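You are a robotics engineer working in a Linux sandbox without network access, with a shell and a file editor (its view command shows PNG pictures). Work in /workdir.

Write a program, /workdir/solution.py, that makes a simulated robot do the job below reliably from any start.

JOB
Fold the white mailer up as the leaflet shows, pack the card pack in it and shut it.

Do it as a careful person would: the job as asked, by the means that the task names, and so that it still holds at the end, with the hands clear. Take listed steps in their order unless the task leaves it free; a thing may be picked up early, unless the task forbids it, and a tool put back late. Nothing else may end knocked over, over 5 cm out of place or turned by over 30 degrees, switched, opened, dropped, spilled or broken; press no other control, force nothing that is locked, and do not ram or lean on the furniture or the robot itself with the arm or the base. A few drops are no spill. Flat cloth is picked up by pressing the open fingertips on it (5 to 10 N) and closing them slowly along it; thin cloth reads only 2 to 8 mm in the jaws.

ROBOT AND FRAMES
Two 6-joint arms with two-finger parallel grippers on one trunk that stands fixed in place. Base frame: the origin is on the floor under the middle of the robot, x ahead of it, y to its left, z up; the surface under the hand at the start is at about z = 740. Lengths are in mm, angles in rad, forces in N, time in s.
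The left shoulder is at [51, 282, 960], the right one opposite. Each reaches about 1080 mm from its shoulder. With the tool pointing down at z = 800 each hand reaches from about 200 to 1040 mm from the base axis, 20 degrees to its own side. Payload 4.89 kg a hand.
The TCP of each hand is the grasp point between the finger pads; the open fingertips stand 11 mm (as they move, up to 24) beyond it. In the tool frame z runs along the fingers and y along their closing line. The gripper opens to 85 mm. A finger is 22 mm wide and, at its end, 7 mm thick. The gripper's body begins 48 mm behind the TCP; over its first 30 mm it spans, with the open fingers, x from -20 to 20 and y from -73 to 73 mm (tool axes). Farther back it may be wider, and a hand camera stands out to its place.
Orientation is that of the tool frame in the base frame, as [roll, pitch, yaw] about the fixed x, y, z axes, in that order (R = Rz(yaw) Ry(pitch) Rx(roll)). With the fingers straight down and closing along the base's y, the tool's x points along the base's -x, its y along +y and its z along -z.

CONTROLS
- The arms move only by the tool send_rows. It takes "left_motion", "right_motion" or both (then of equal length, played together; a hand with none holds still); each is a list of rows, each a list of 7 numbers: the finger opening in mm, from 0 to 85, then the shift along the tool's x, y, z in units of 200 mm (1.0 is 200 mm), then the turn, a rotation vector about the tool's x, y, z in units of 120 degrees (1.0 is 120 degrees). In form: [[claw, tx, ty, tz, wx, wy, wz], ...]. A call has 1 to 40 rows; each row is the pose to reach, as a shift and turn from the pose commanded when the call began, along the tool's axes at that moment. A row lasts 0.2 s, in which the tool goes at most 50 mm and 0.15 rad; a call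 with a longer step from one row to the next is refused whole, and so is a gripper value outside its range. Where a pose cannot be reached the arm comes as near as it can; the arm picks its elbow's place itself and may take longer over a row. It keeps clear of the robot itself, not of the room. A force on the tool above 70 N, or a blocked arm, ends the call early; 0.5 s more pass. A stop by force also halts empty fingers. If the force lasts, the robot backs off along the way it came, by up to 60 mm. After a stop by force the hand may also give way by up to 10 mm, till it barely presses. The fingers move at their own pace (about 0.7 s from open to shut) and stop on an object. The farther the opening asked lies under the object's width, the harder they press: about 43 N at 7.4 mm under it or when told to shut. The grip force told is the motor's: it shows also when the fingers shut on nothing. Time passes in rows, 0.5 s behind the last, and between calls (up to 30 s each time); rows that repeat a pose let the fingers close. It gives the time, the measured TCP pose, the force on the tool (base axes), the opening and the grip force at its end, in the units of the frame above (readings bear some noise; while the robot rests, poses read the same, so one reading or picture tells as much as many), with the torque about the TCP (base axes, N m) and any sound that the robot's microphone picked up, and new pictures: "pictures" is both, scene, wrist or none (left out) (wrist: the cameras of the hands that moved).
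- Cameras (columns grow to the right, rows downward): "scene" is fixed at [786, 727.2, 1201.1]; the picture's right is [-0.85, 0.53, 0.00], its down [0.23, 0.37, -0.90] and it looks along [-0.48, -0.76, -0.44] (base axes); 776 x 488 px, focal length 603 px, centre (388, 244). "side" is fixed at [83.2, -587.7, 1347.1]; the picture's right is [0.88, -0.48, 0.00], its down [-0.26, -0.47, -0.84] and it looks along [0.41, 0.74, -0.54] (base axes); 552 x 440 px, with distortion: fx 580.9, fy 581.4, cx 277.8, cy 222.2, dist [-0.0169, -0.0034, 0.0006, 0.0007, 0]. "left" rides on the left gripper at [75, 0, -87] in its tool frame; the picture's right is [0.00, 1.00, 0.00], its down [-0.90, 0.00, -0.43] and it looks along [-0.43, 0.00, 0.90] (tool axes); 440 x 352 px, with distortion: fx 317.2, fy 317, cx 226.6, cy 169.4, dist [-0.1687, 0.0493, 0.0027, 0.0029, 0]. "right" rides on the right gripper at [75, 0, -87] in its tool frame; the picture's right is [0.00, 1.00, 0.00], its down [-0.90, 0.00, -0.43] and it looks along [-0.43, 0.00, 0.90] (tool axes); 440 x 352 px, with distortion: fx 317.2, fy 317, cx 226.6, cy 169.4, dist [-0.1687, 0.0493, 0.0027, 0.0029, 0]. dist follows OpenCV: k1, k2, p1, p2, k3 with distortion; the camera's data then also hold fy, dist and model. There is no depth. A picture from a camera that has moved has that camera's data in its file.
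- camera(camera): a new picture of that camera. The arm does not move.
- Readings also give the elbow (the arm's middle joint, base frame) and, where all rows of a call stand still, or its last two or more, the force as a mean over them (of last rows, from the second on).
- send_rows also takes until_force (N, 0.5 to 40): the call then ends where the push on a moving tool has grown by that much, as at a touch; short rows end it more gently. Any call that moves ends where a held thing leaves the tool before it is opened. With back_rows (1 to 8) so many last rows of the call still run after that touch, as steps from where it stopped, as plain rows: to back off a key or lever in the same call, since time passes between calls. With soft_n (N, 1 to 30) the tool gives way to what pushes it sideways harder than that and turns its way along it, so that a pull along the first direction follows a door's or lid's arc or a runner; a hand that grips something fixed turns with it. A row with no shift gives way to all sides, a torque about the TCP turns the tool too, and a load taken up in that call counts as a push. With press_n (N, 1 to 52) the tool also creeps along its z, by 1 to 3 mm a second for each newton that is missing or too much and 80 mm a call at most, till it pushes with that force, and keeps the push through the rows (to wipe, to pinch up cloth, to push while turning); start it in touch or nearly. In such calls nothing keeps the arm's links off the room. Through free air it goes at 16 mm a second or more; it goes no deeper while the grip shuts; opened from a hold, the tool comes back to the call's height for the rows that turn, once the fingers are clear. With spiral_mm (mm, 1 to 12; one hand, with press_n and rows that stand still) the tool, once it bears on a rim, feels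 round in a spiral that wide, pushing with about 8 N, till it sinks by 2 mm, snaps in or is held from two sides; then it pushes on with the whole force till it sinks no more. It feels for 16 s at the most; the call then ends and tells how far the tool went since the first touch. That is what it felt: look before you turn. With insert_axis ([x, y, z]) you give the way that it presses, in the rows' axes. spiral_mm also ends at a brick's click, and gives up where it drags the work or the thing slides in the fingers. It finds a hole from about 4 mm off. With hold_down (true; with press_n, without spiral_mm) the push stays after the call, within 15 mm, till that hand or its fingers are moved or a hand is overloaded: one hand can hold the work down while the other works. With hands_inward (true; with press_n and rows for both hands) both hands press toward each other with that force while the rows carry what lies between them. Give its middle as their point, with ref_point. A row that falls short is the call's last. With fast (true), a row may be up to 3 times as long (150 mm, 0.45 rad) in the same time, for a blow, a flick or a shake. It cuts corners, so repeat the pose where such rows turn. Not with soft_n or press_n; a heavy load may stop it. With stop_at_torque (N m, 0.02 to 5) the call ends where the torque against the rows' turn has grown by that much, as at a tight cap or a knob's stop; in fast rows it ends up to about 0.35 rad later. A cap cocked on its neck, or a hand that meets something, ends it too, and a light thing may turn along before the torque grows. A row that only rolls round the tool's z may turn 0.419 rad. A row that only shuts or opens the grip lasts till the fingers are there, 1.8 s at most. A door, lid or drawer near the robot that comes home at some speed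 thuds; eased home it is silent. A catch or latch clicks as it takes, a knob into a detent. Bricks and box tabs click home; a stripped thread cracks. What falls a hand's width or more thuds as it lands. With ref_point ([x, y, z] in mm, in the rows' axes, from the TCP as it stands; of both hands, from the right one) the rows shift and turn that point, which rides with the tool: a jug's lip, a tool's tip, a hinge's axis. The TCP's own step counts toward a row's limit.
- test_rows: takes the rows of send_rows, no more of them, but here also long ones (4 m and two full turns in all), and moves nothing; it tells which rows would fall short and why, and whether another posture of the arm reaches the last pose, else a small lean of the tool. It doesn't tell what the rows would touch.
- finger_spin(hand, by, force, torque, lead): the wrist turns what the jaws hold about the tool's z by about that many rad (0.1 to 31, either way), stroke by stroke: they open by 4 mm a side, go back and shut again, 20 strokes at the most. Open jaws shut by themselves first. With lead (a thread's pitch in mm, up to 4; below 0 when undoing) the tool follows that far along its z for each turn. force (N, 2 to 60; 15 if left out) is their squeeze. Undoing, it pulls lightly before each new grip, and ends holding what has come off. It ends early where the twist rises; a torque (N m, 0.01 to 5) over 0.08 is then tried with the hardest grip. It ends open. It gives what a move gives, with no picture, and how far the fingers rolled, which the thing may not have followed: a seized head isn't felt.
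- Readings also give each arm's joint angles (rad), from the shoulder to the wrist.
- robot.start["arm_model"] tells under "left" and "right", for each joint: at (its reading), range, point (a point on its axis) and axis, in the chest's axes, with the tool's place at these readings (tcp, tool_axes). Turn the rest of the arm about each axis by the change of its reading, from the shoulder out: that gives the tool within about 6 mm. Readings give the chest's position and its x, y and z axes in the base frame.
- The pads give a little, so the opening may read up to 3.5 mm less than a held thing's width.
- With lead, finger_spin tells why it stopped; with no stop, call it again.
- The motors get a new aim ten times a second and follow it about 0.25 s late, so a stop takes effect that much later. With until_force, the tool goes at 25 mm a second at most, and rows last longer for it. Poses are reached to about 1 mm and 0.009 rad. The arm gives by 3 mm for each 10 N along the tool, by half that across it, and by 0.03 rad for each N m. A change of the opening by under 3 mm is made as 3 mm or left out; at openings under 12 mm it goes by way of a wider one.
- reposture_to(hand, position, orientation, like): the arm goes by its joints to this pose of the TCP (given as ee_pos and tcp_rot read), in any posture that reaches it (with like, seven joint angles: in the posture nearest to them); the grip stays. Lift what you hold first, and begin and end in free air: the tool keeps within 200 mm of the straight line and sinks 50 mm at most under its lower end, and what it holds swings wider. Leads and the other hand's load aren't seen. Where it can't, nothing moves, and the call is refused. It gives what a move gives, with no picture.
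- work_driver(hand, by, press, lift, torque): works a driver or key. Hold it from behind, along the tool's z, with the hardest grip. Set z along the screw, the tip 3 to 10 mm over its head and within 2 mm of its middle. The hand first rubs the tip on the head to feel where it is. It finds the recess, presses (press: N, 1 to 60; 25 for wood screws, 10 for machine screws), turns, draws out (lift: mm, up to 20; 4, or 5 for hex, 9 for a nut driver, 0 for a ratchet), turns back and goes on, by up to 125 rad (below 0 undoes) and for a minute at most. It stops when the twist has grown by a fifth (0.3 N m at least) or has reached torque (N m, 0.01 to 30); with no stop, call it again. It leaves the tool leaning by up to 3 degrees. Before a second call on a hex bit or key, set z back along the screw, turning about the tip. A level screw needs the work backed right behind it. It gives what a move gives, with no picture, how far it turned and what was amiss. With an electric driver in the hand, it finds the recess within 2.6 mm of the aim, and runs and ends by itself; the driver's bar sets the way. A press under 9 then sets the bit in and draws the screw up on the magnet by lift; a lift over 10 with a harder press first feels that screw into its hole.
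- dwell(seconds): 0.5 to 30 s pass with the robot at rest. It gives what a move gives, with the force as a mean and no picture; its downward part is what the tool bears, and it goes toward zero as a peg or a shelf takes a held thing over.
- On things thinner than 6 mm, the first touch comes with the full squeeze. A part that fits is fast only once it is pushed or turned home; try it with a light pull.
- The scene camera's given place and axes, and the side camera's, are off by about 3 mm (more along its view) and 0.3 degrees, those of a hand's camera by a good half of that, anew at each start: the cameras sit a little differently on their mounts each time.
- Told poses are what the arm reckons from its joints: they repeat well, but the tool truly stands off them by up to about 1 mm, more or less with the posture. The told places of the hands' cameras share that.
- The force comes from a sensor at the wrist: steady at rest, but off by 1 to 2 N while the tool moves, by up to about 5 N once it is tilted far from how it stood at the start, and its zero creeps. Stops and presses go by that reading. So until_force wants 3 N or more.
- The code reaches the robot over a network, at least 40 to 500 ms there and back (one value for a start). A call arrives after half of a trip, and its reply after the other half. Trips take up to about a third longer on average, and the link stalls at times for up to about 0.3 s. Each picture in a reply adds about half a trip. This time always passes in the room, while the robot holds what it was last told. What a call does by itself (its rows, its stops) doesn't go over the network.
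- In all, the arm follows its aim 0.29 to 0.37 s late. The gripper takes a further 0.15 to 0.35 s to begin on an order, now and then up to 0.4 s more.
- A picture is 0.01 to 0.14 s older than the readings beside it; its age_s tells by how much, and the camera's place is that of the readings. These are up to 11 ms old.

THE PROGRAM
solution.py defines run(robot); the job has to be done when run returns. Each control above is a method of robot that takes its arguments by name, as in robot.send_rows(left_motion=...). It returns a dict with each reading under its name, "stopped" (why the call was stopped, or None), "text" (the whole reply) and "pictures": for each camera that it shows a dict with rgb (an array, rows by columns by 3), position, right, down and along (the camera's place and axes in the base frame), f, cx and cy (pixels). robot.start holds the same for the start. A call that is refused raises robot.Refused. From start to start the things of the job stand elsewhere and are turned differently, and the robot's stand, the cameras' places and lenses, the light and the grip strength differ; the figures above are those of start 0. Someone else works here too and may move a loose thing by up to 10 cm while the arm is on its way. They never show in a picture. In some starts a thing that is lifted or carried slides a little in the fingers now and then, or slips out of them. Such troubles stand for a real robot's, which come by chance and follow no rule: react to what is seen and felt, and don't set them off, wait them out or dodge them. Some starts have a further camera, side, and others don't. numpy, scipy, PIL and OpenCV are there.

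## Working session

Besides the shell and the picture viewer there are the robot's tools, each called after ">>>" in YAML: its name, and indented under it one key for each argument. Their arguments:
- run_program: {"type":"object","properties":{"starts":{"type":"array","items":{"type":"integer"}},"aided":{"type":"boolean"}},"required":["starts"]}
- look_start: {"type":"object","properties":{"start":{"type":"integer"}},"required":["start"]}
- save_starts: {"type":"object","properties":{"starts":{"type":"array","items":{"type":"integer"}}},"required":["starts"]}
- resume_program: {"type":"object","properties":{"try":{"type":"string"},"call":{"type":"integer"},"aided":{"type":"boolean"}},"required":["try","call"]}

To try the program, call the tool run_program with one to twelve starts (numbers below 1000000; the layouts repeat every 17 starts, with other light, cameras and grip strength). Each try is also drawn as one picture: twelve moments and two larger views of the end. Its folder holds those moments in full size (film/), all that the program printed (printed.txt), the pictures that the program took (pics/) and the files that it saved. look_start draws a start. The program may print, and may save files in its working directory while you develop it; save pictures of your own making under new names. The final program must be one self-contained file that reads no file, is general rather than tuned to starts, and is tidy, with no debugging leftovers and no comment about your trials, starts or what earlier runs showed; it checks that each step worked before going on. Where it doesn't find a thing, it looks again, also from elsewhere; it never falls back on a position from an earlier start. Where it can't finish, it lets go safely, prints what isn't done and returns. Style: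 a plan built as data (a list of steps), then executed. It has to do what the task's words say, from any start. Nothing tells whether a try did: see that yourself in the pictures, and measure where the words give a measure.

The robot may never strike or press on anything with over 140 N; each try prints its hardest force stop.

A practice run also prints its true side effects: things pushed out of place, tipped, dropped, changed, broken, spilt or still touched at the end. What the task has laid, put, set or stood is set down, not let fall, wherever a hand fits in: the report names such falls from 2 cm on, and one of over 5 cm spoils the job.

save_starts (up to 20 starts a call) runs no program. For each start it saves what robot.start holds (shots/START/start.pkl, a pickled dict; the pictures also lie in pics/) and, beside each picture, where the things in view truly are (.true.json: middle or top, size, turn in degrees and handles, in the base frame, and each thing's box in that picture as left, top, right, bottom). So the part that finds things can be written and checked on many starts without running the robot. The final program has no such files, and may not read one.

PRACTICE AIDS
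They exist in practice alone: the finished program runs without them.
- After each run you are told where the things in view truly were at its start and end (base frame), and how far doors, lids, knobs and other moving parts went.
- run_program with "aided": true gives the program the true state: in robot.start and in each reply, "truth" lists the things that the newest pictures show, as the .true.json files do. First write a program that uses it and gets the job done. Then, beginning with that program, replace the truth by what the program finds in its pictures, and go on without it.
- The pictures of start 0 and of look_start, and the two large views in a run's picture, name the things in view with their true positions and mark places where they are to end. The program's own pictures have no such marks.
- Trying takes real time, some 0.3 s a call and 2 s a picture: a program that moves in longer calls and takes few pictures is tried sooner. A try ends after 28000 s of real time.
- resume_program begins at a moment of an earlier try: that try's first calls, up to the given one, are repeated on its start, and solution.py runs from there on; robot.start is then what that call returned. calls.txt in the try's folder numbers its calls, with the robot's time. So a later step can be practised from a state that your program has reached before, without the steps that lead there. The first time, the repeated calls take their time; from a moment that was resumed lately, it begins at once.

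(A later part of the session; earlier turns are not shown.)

View /workdir/tmp/all_side.png

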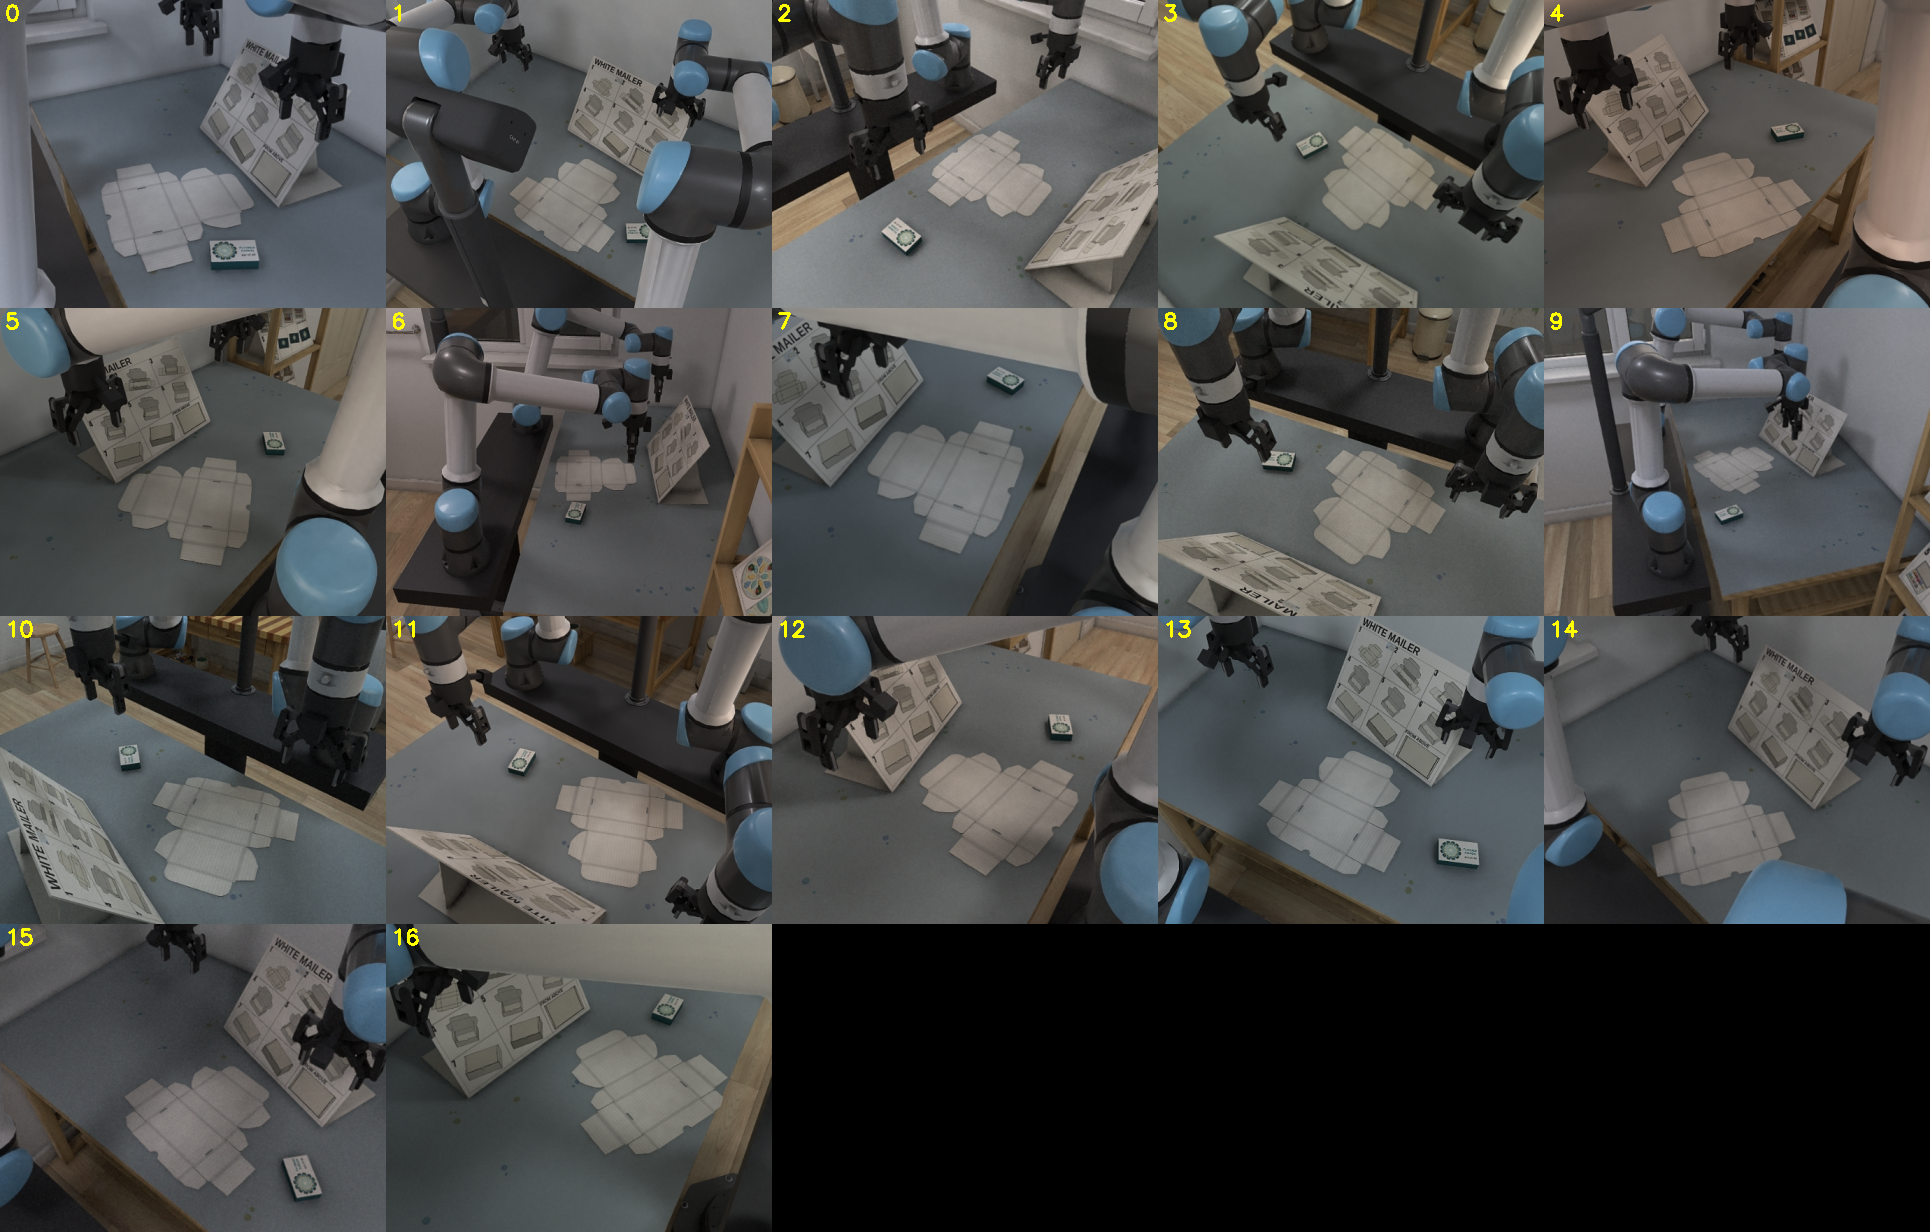

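View /workdir/tmp/all_scene.png

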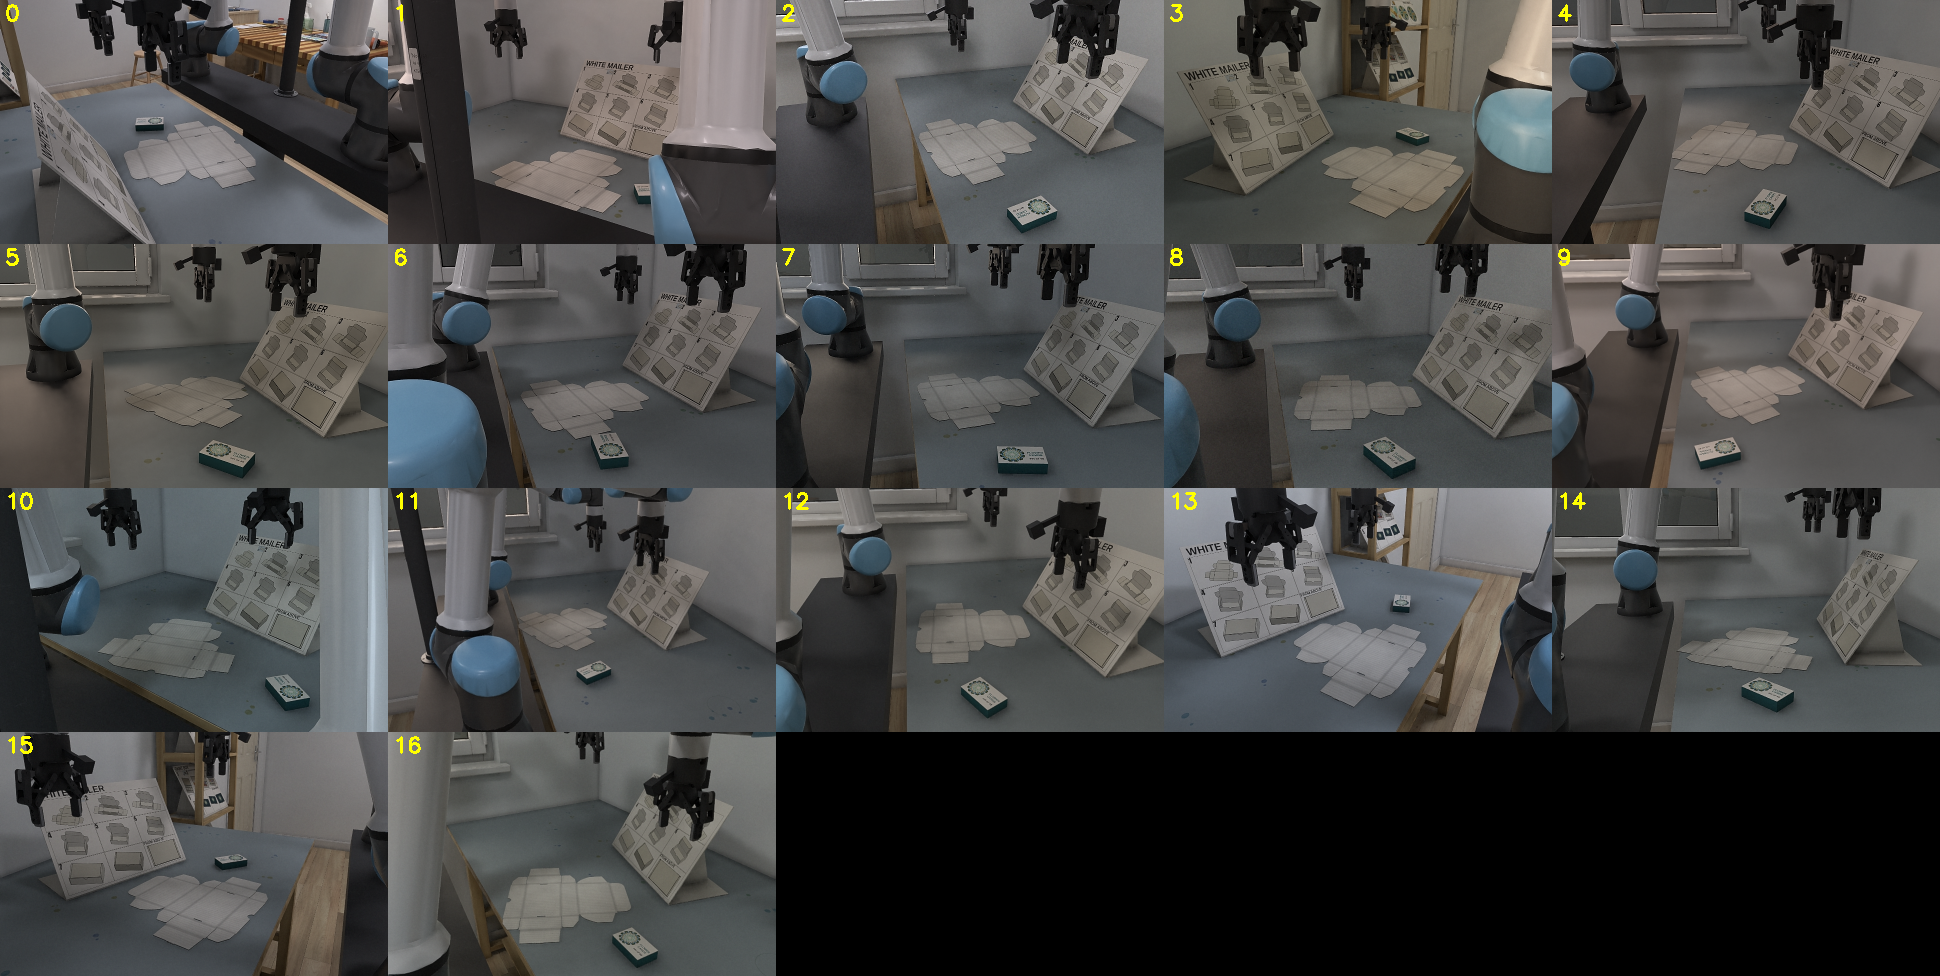

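```bash
mkdir -p /workdir/dev; cd /workdir; cat > dev/lib0.py <<'E'
import numpy as np, cv2, pickle, time
from scipy.spatial.transform import Rotation as Rot

HANDS=('left','right')
def rot(axis,deg):
    a=np.array(axis,float); return Rot.from_rotvec(a/np.linalg.norm(a)*np.radians(deg)).as_matrix()
X,Y,Z=np.eye(3)
DOWN=np.diag([-1.,1.,-1.])
class Arms:
    def __init__(s,robot):
        s.r=robot; s.last=robot.start; s.cmd={}; s.grip={}
        for h in HANDS:
            s.cmd[h]=s.meas(h); s.grip[h]=min(85.,max(0.,s.last[h+'_width']))
    def meas(s,h):
        return np.array(s.last[h+'_ee_pos'],float),Rot.from_euler('xyz',s.last[h+'_tcp_rot']).as_matrix()
    def dense(s,h,way,v,w):
        p,R=s.cmd[h]; out=[]
        for q,Q,g in way:
            q=np.array(q,float); rv=Rot.from_matrix(R.T@Q).as_rotvec()
            n=max(1,int(np.ceil(max(np.linalg.norm(q-p)/v,np.linalg.norm(rv)/w))))
            for i in range(1,n+1): out.append((p+(q-p)*i/n,R@Rot.from_rotvec(rv*i/n).as_matrix(),g))
            p,R=q,Q
        return out
    def rows(s,h,poses):
        p0,R0=s.cmd[h]
        return [[float(g)]+list(map(float,R0.T@(p-p0)/200))+list(map(float,Rot.from_matrix(R0.T@R).as_rotvec()/(2*np.pi/3))) for p,R,g in poses]
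    def go(s,v=40,w=0.13,pictures=None,opts={},**ways):
        D={h:s.dense(h,way,v,w) for h,way in ways.items()}
        n=max(map(len,D.values()))
        for h in D: D[h]+= [D[h][-1]]*(n-len(D[h]))
        for i in range(0,n,40):
            kw={h+'_motion':s.rows(h,D[h][i:i+40]) for h in D}
            if pictures and i+40>=n: kw['pictures']=pictures
            s.last=s.r.send_rows(**kw,**opts)
            for h in D:
                p,R,g=D[h][i:i+40][-1]; s.cmd[h]=(p,R); s.grip[h]=g
            if s.last['stopped']:
                print('STOPPED',s.last['stopped'])
                for h in D: s.cmd[h]=s.meas(h)
                break
        return s.last
    def show(s,tag=''):
        L=s.last
        print(tag,'t',L['t'],*[f"| {h[0]} err {np.round(s.meas(h)[0]-s.cmd[h][0],1)} F {L[h+'_contact_force']} w {L[h+'_width']}" for h in HANDS])
E
cat dev/lib0.py > solution.py; cat >> solution.py <<'E'
def run(robot):
    A=Arms(robot)
    def cam_pose(pos,R): return np.array(pos,float)-R@np.array([75,0,-87.])
    # leaflet
    R=rot(Y,-30)@DOWN
    for y,z,x in ((250,1050,470),(160,1050,470),(70,1050,470),(250,960,430),(160,960,430),(70,960,430)):
        r=A.go(left=[(cam_pose([x,y,z],R),R,85)],right=[([450,-300,1000],DOWN,0)],pictures='wrist'); A.show()
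    print(r['text'])
    R=rot(Y,25.4)@DOWN
    for x,y,z in ((380,90,1150),(330,100,950),(470,80,950),(350,200,930),(310,0,930)):
        r=A.go(left=[(cam_pose([x,y,z],R),R,85)],pictures='wrist'); A.show()
    print(r.keys())
    A.go(left=[([400,200,1000],DOWN,0)],pictures='both')
E
```

```text
(no output)
```

>>> run_program:
  starts: [0]
  aided: true

```text
start 0: the program ran to its end; ended at 22 s after 12 calls; force stops 0; side effects: none; picture: runs/002_start0/film.png
truly, at the start (base frame, mm): white mailer middle [338.0, 99.0, 741.0], turned -100.0 degrees; card pack middle [424.0, -122.0, 752.0], turned -27.0 degrees; white mailer inside top [342.0, 98.0, 742.0], turned -100.0 degrees; mailer leaflet middle [710.0, 161.0, 873.0], turned -94.0 degrees; white mailer right lid wing middle [468.0, -21.0, 741.0], turned to 0.0 degrees (shut 90.0, open 0.0); white mailer left lid wing middle [502.0, 166.0, 741.0], turned to 0.0 degrees (shut 90.0, open 0.0); white mailer tuck flap middle [552.0, 60.0, 741.0], turned to -0.0 degrees (shut 90.0, open 0.0); white mailer right back ear middle [391.0, -17.0, 741.0], turned to 0.0 degrees (shut 90.0, open 0.0); white mailer left back ear middle [428.0, 190.0, 741.0], turned to 0.0 degrees (shut 90.0, open 0.0); white mailer lid middle [483.0, 73.0, 741.0], turned to -0.0 degrees (shut 90.0, open 0.0); white mailer left inner wall middle [366.0, 257.0, 741.0], turned to 0.0 degrees (shut 90.0, open 0.0); white mailer left wall top middle [362.0, 232.0, 741.0], turned to -0.0 degrees (shut 90.0, open 0.0); white mailer left outer wall middle [357.0, 207.0, 741.0], turned to -0.0 degrees (shut 90.0, open 0.0); white mailer right inner wall middle [309.0, -59.0, 741.0], turned to 0.0 degrees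 (shut 90.0, open 0.0); white mailer right wall top middle [314.0, -34.0, 741.0], turned to -0.0 degrees (shut 90.0, open 0.0); white mailer back wall middle [411.0, 86.0, 741.0], turned to -0.0 degrees (shut 90.0, open 0.0)
truly, at the end (base frame, mm): white mailer middle [338.0, 99.0, 741.0], turned -100.0 degrees; card pack middle [424.0, -122.0, 752.0], turned -27.0 degrees; white mailer inside top [342.0, 98.0, 742.0], turned -100.0 degrees; white mailer left back ear middle [428.0, 190.0, 741.0], turned to 0.0 degrees (shut 90.0, open 0.0); white mailer left outer wall middle [357.0, 207.0, 741.0], turned to -0.0 degrees (shut 90.0, open 0.0); white mailer left wall top middle [362.0, 232.0, 741.0], turned to -0.0 degrees (shut 90.0, open 0.0); white mailer left inner wall middle [366.0, 257.0, 741.0], turned to 0.0 degrees (shut 90.0, open 0.0); white mailer left lid wing middle [502.0, 166.0, 741.0], turned to 0.0 degrees (shut 90.0, open 0.0); white mailer back wall middle [411.0, 86.0, 741.0], turned to -0.0 degrees (shut 90.0, open 0.0); white mailer left front ear middle [285.0, 216.0, 741.0], turned to -0.0 degrees (shut 90.0, open 0.0); white mailer lid middle [483.0, 73.0, 741.0], turned to -0.0 degrees (shut 90.0, open 0.0); white mailer front wall middle [265.0, 112.0, 741.0], turned to 0.0 degrees (shut 90.0, open 0.0); white mailer tuck flap middle [552.0, 60.0, 741.0], turned to -0.0 degrees (shut 90.0, open 0.0); white mailer right back ear middle [391.0, -17.0, 741.0], turned to 0.0 degrees (shut 90.0, open 0.0); white mailer right outer wall middle [318.0, -9.0, 741.0], turned to -0.0 degrees (shut 90.0, open 0.0); white mailer right lid wing middle [468.0, -21.0, 741.0], turned to 0.0 degrees (shut 90.0, open 0.0)
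truly, parts that move: white mailer right lid wing turns from 90 (shut) to 0 (open) degrees: 0 at the start, 0 to 0 on the way, 0 at the end; white mailer left lid wing turns from 90 (shut) to 0 (open) degrees: 0 at the start, 0 to 0 on the way, 0 at the end; white mailer tuck flap turns from 90 (shut) to 0 (open) degrees: -0 at the start, -0 to -0 on the way, -0 at the end; white mailer right back ear turns from 90 (shut) to 0 (open) degrees: 0 at the start, 0 to 0 on the way, 0 at the end; white mailer left back ear turns from 90 (shut) to 0 (open) degrees: 0 at the start, 0 to 0 on the way, 0 at the end; white mailer lid turns from 90 (shut) to 0 (open) degrees: -0 at the start, -0 to -0 on the way, -0 at the end; white mailer left inner wall turns from 90 (shut) to 0 (open) degrees: 0 at the start, 0 to 0 on the way, 0 at the end; white mailer left wall top turns from 90 (shut) to 0 (open) degrees: -0 at the start, -0 to -0 on the way, -0 at the end
 t 1.7 | l err [-0.1  0.3 -0.1] F [0.8, 1.3, 1.3] w 85.1 | r err [-0.8 -0.1  0. ] F [-0.1, -0.7, -0.2] w 0.0
 t 3.2 | l err [-0.2  0.3 -0.4] F [1.3, 1.5, 1.2] w 85.1 | r err [-0.4  0.2  0.1] F [-0.3, -0.7, -0.5] w 0.0
 t 4.7 | l err [-0.6 -0.2  0.4] F [1.2, 1.5, 0.8] w 85.1 | r err [-0.4  0.2  0.1] F [-0.8, 0.0, 0.1] w 0.0
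 t 6.8 | l err [0.1 0.1 0.6] F [1.0, 1.0, 0.9] w 85.1 | r err [-0.4  0.2  0.1] F [-0.7, 0.2, 0.0] w 0.0
 t 8.3 | l err [-0.6 -0.2 -0.1] F [1.4, 1.4, 0.9] w 85.1 | r err [-0.5  0.2  0.1] F [-0.7, -0.4, -0.2] w 0.0
 t 9.8 | l err [-0.9 -0.2 -0.4] F [0.9, 1.5, 0.9] w 85.1 | r err [-0.5  0.2  0.2] F [-0.9, -0.2, -0.2] w 0.0
t: 9.8
left_ee_pos: [537.6, 69.8, 921.8]
left_tcp_rot: [3.14, 0.522, 3.14]
left_contact_force: [0.9, 1.5, 0.9]
left_torque: [-0.18, 0.19, -0.11]
left_width: 85.1
left_finger_force: 0.0
left_joint angles: [0.506, 0.284, 0.0, 2.086, 2.836, 1.817, 0.447]
left_elbow: [161.0, 356.1, 1367.9]
right_ee_pos: [449.5, -299.8, 1000.2]
right_tcp_rot: [3.14, 0.002, 3.14]
right_contact_force: [-0.9, -0.2, -0.2]
right_torque: [0.03, -0.12, -0.01]
right_width: 0.0
right_finger_force: 32.9
right_joint angles: [-0.037, -0.199, 0.0, 2.119, 1.923, 1.569, -0.037]
right_elbow: [-23.1, -410.0, 1377.1]
left joints allow a turn about the tool's z of: [3.491, -2.618]
right joints allow a turn about the tool's z of: [2.967, -2.967]
chest position: [0.0, -0.1, 960.1]
chest axes: [[1.0, 0.0, 0.0001], [0.0, 1.0, -0.0001], [-0.0001, 0.0001, 1.0]]
 t 12.2 | l err [0.1 0.1 0.4] F [-0.6, -0.6, -0.5] w 85.1 | r err [-0.3  0.3  0. ] F [-0.4, -0.1, -0.5] w 0.0
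 t 14.2 | l err [-0.7  0.4 -0.4] F [-0.1, -0.7, -0.4] w 85.1 | r err [-0.4  0.3  0. ] F [-0.7, 0.0, -0.2] w 0.0
 t 15.9 | l err [0.5 0.4 0.1] F [-0.2, -0.9, -1.0] w 85.1 | r err [-0.3  0.3  0. ] F [-0.6, -0.9, 0.0] w 0.0
 t 17.8 | l err [-0.   0.3 -0.5] F [-0.2, -1.5, -1.6] w 85.1 | r err [-0.2  0.3 -0.1] F [-1.0, -0.8, -0.6] w 0.0
 t 19.8 | l err [-0.7  0.  -0.1] F [-0.4, 0.0, -0.9] w 85.1 | r err [-0.3  0.3  0. ] F [-0.4, -0.5, -0.6] w 0.0
dict_keys(['stopped', 'text', 't', 'left_ee_pos', 'left_tcp_rot', 'left_contact_force', 'left_torque', 'left_width', 'left_finger_force', 'left_joint angles', 'left_elbow', 'right_ee_pos', 'right_tcp_rot', 'right_contact_force', 'right_torque', 'right_width', 'right_finger_force', 'right_joint angles', 'right_elbow', "left joints allow a turn about the tool's z of", 'chest position', 'chest axes', 'truth', 'pictures'])
```

```bash
cd /workdir; ls runs/002_start0 runs/002_start0/*/ | head -120; cat runs/002_start0/calls.txt | cut -c1-200
```

```text
runs/002_start0:
calls.txt
film
film.png
pics
printed.txt
solution.py

runs/002_start0/film/:
00_0s.png
01_0s.png
02_7s.png
03_7s.png
04_12s.png
05_12s.png
06_18s.png
07_18s.png
08_22s.png
09_22s.png
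10_22s.png
11_22s.png

runs/002_start0/pics/:
000_left.json
000_left.png
000_right.json
000_right.png
000_scene.json
000_scene.png
000_side.json
000_side.png
001_left.json
001_left.png
001_right.json
001_right.png
002_left.json
002_left.png
002_right.json
002_right.png
003_left.json
003_left.png
003_right.json
003_right.png
004_left.json
004_left.png
004_right.json
004_right.png
006_left.json
006_left.png
006_right.json
006_right.png
007_left.json
007_left.png
007_right.json
007_right.png
008_left.json
008_left.png
010_left.json
010_left.png
011_left.json
011_left.png
012_left.json
012_left.png
014_left.json
014_left.png
015_left.json
015_left.png
015_scene.json
015_scene.png
1 1.7 s send_rows
2 3.2 s send_rows
3 4.7 s send_rows
4 6.8 s send_rows
5 8.3 s send_rows
6 9.8 s send_rows
7 12.2 s send_rows
8 14.2 s send_rows
9 15.9 s send_rows
10 17.8 s send_rows
11 19.8 s send_rows
12 22.0 s send_rows
```

View /workdir/runs/002_start0/film.png

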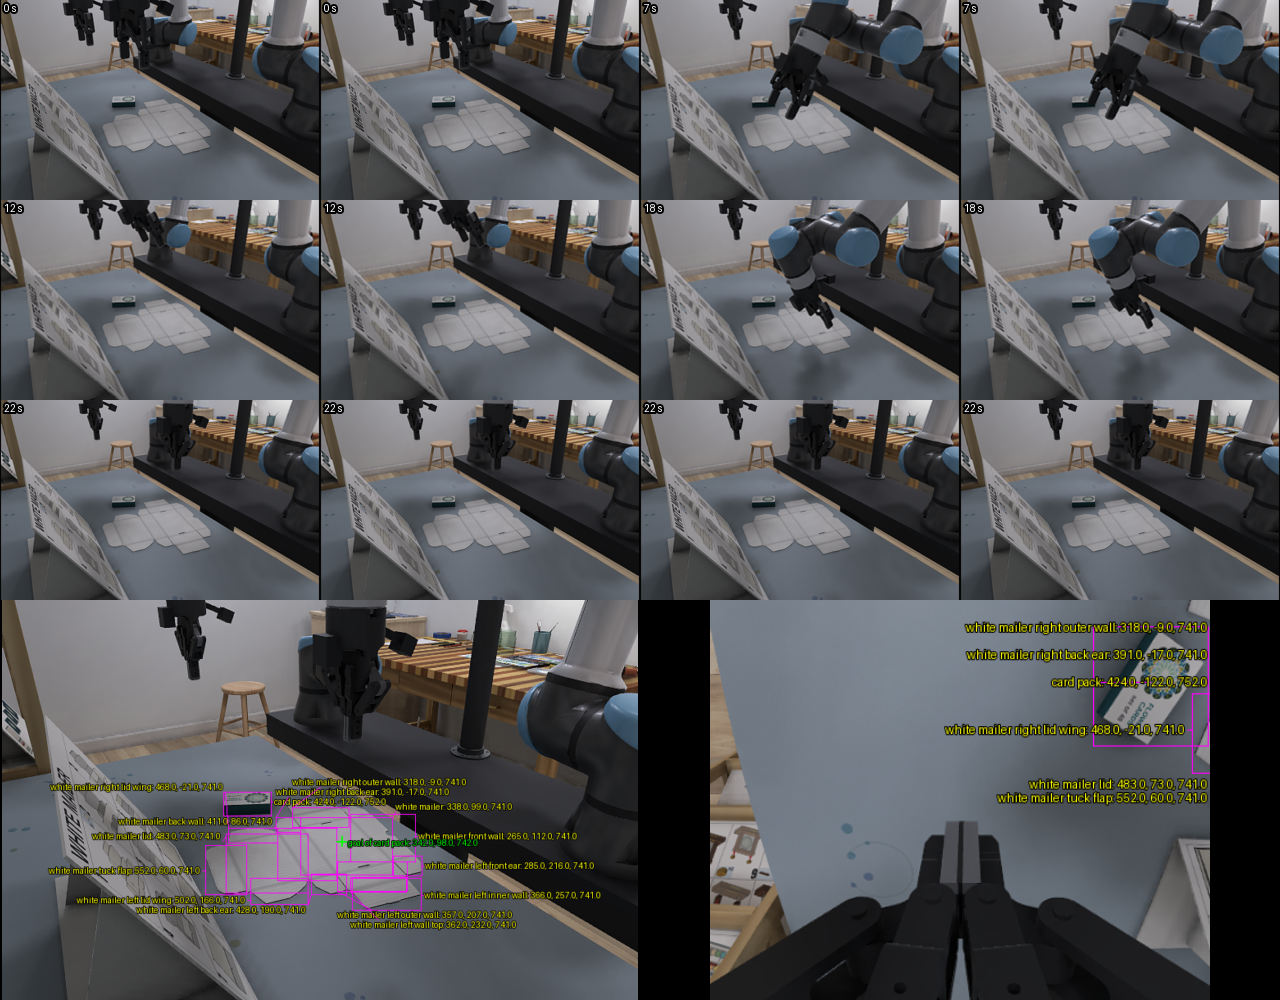

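```bash
cd /workdir; python3 - <<'E'
import cv2,numpy as np
P='runs/002_start0/pics/'
ims=[cv2.rotate(cv2.imread(P+f'{i:03d}_left.png'),cv2.ROTATE_180) for i in (1,2,3,4,6,7)]
im=np.vstack([np.hstack(ims[:3]),np.hstack(ims[3:])])
cv2.imwrite('tmp/a.png',cv2.resize(im,None,fx=1.5,fy=1.5,interpolation=cv2.INTER_CUBIC))
ims=[cv2.rotate(cv2.imread(P+f'{i:03d}_left.png'),cv2.ROTATE_180) for i in (8,10,11,12,14,15)]
im=np.vstack([np.hstack(ims[:3]),np.hstack(ims[3:])])
cv2.imwrite('tmp/b.png',cv2.resize(im,None,fx=1.5,fy=1.5,interpolation=cv2.INTER_CUBIC))
E
```

```text
(no output)
```

View /workdir/tmp/a.png

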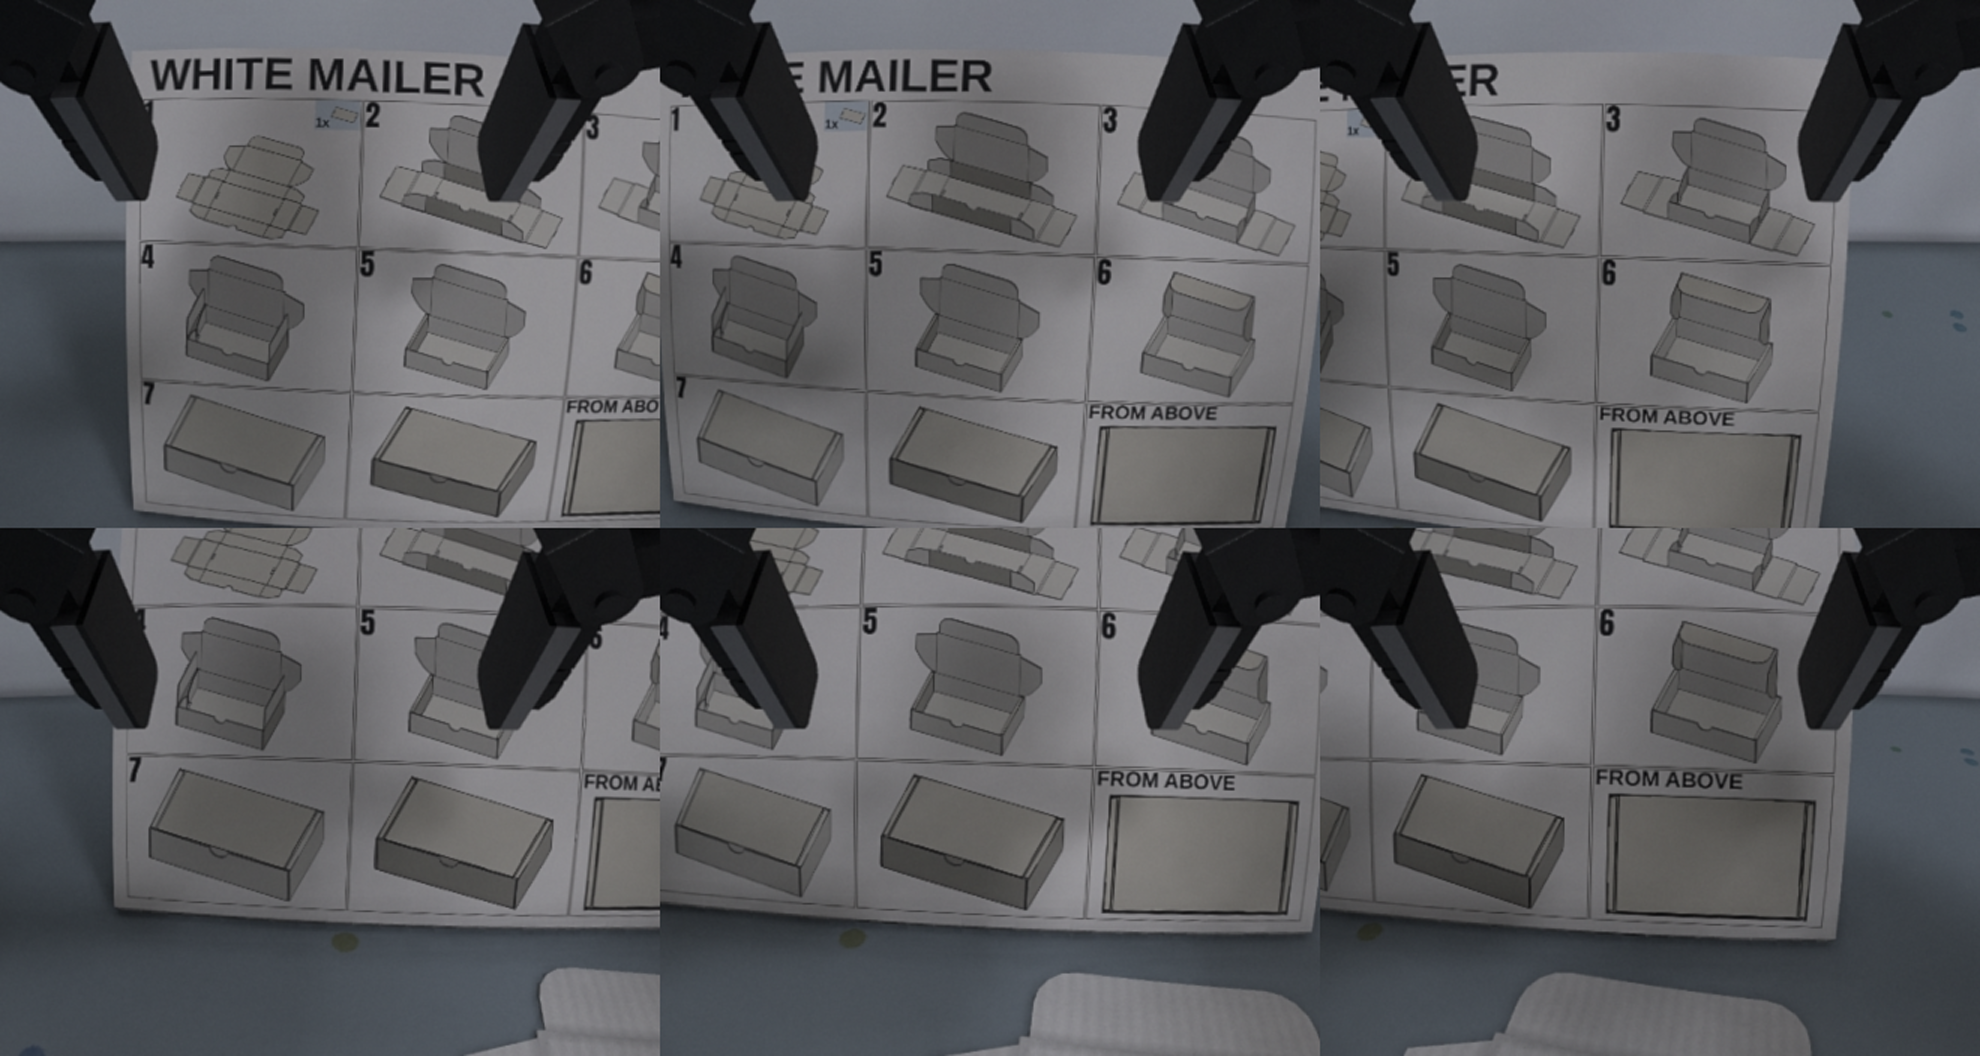

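View /workdir/tmp/b.png

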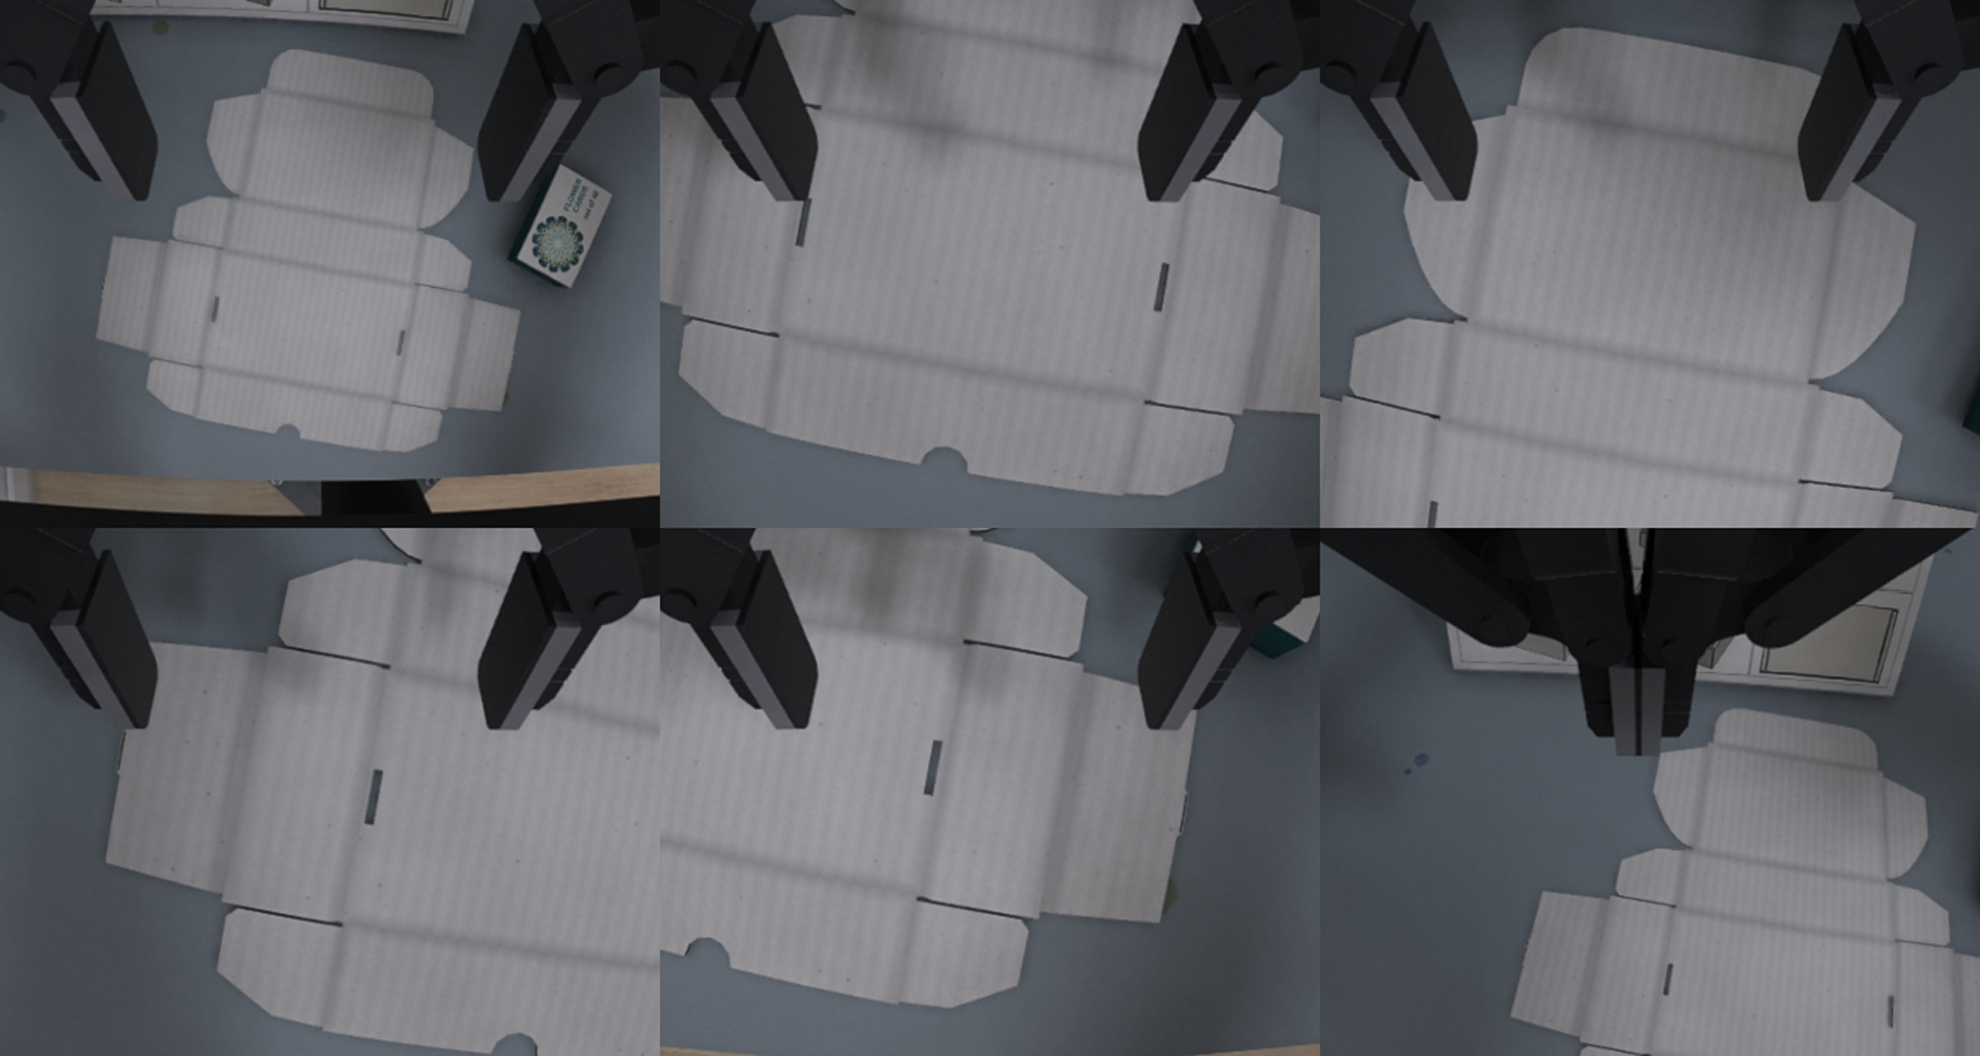

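```bash
cd /workdir; cat > dev/vis.py <<'E'
import numpy as np, cv2, json, glob
def load(path):
    c=json.load(open(path.replace('.png','.json')))
    c={k:(np.array(v,float) if isinstance(v,list) else v) for k,v in c.items()}
    c['rgb']=cv2.imread(path)[:,:,::-1].copy(); return c
def project(c,P):
    d=np.asarray(P,float)-c['position']
    z=d@c['along']; x=d@c['right']/z; y=d@c['down']/z
    if 'dist' in c:
        k1,k2,p1,p2,k3=c['dist']; r2=np.minimum(x*x+y*y,1.6); s=1+k1*r2+k2*r2**2+k3*r2**3
        x,y=x*s+2*p1*x*y+p2*(r2+2*x*x),y*s+p1*(r2+2*y*y)+2*p2*x*y
    return np.stack([c['f']*x+c['cx'],c.get('fy',c['f'])*y+c['cy']],-1)
E
python3 - <<'E'
import sys; sys.path.insert(0,'dev')
from vis import *
# true hinge positions averaged over all starts, in the blank frame
acc={}
for s in range(17):
    T={}
    for f in glob.glob(f'shots/{s}/pics/*.true.json'):
        for t in json.load(open(f))['things']: T[t['name']]=t
    c=np.array(T['white mailer']['centre'])[:2]
    if 'white mailer tuck flap' not in T: continue
    d=np.array(T['white mailer tuck flap']['handles'][0])[:2]-c; u=d/np.linalg.norm(d); v=np.array([-u[1],u[0]])
    for n,t in T.items():
        if 'moves' in t:
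            f=lambda p:[(np.array(p[:2])-c)@u,(np.array(p[:2])-c)@v]
            acc.setdefault(n,[]).append(f(t['pivot'])+f(t['centre'])+(f(t['handles'][0]) if 'handles' in t else [0,0]))
    if s==0: c0,u0,v0=c,u,v
for n in sorted(acc): print(n,len(acc[n]),np.mean(acc[n],0).round(1))
print(c0,np.degrees(np.arctan2(u0[1],u0[0])))
S=4
U,V=np.meshgrid(np.arange(250,-110,-1/S),np.arange(195,-195,-1/S),indexing='ij')
P=np.concatenate([c0+U[...,None]*u0+V[...,None]*v0,np.full(U.shape+(1,),741.6)],-1)
out=np.zeros(U.shape+(3,),np.uint8); best=np.full(U.shape,1e9)
for i in (8,10,11,12,14):
    c=load(f'runs/002_start0/pics/{i:03d}_left.png')
    px=project(c,P).astype(np.float32)
    im=cv2.remap(c['rgb'],px[...,0],px[...,1],cv2.INTER_CUBIC)
    ok=(px[...,0]>1)&(px[...,0]<438)&(px[...,1]>1)&(px[...,1]<350)&~((px[...,1]>210)&((px[...,0]<130)|(px[...,0]>325)))
    d=np.linalg.norm(P-c['position'],axis=-1); m=ok&(d<best); out[m]=im[m]; best[m]=d[m]
out=np.clip(out*1.5,0,255).astype(np.uint8)
for u in range(-100,250,10):
    y=int((250-u)*S); o=out.copy(); cv2.line(o,(0,y),(out.shape[1],y),(255,0,0) if u%50==0 else (0,0,255),1); out=cv2.addWeighted(o,.3,out,.7,0); cv2.putText(out,str(u),(0,y),0,.4,(255,255,0))
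for v in range(-190,195,10):
    x=int((195-v)*S); o=out.copy(); cv2.line(o,(x,0),(x,out.shape[0]),(255,0,0) if v%50==0 else (0,0,255),1); out=cv2.addWeighted(o,.3,out,.7,0); cv2.putText(out,str(v),(x-12,12),0,.35,(255,255,0))
cv2.imwrite('tmp/a.png',out[:,:,::-1])
E
```

```text
white mailer back wall 12 [51.  -0.1 74.5  0.   0.   0. ]
white mailer front wall 3 [-50.6  -0.2 -73.8   0.    0.    0. ]
white mailer left back ear 16 [ 75.   83.4  72.9 105.2  69.1 122.5]
white mailer left front ear 4 [-74.8  83.6 -72.6 105.6 -68.8 122.6]
white mailer left inner wall 14 [1.000e-01 1.379e+02 1.000e-01 1.605e+02 2.000e-01 1.760e+02]
white mailer left lid wing 17 [147.2  77.5 150.   94.5 161.2 108.5]
white mailer left outer wall 11 [ 1.000e-01  8.600e+01 -0.000e+00  1.096e+02  0.000e+00  0.000e+00]
white mailer left wall top 14 [1.000e-01 1.328e+02 2.000e-01 1.353e+02 0.000e+00 0.000e+00]
white mailer lid 17 [ 98.1   0.  147.8  -0.    0.    0. ]
white mailer right back ear 16 [  75.1  -83.4   72.9 -105.2   69.  -122.5]
white mailer right front ear 4 [ -75.1  -83.5  -72.6 -105.2  -68.5 -122.5]
white mailer right inner wall 15 [-0.000e+00 -1.376e+02 -0.000e+00 -1.605e+02 -1.000e-01 -1.760e+02]
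white mailer right lid wing 16 [ 147.1  -77.6  149.9  -94.6  161.  -108.5]
white mailer right outer wall 11 [  -0.   -85.8   -0.  -109.6    0.     0. ]
white mailer right wall top 16 [-2.000e-01 -1.328e+02 -1.000e-01 -1.352e+02  0.000e+00  0.000e+00]
white mailer tuck flap 17 [ 1.977e+02 -1.000e-01  2.181e+02 -3.000e-01  2.309e+02  0.000e+00]
[338.  99.] -10.238197666512983
```

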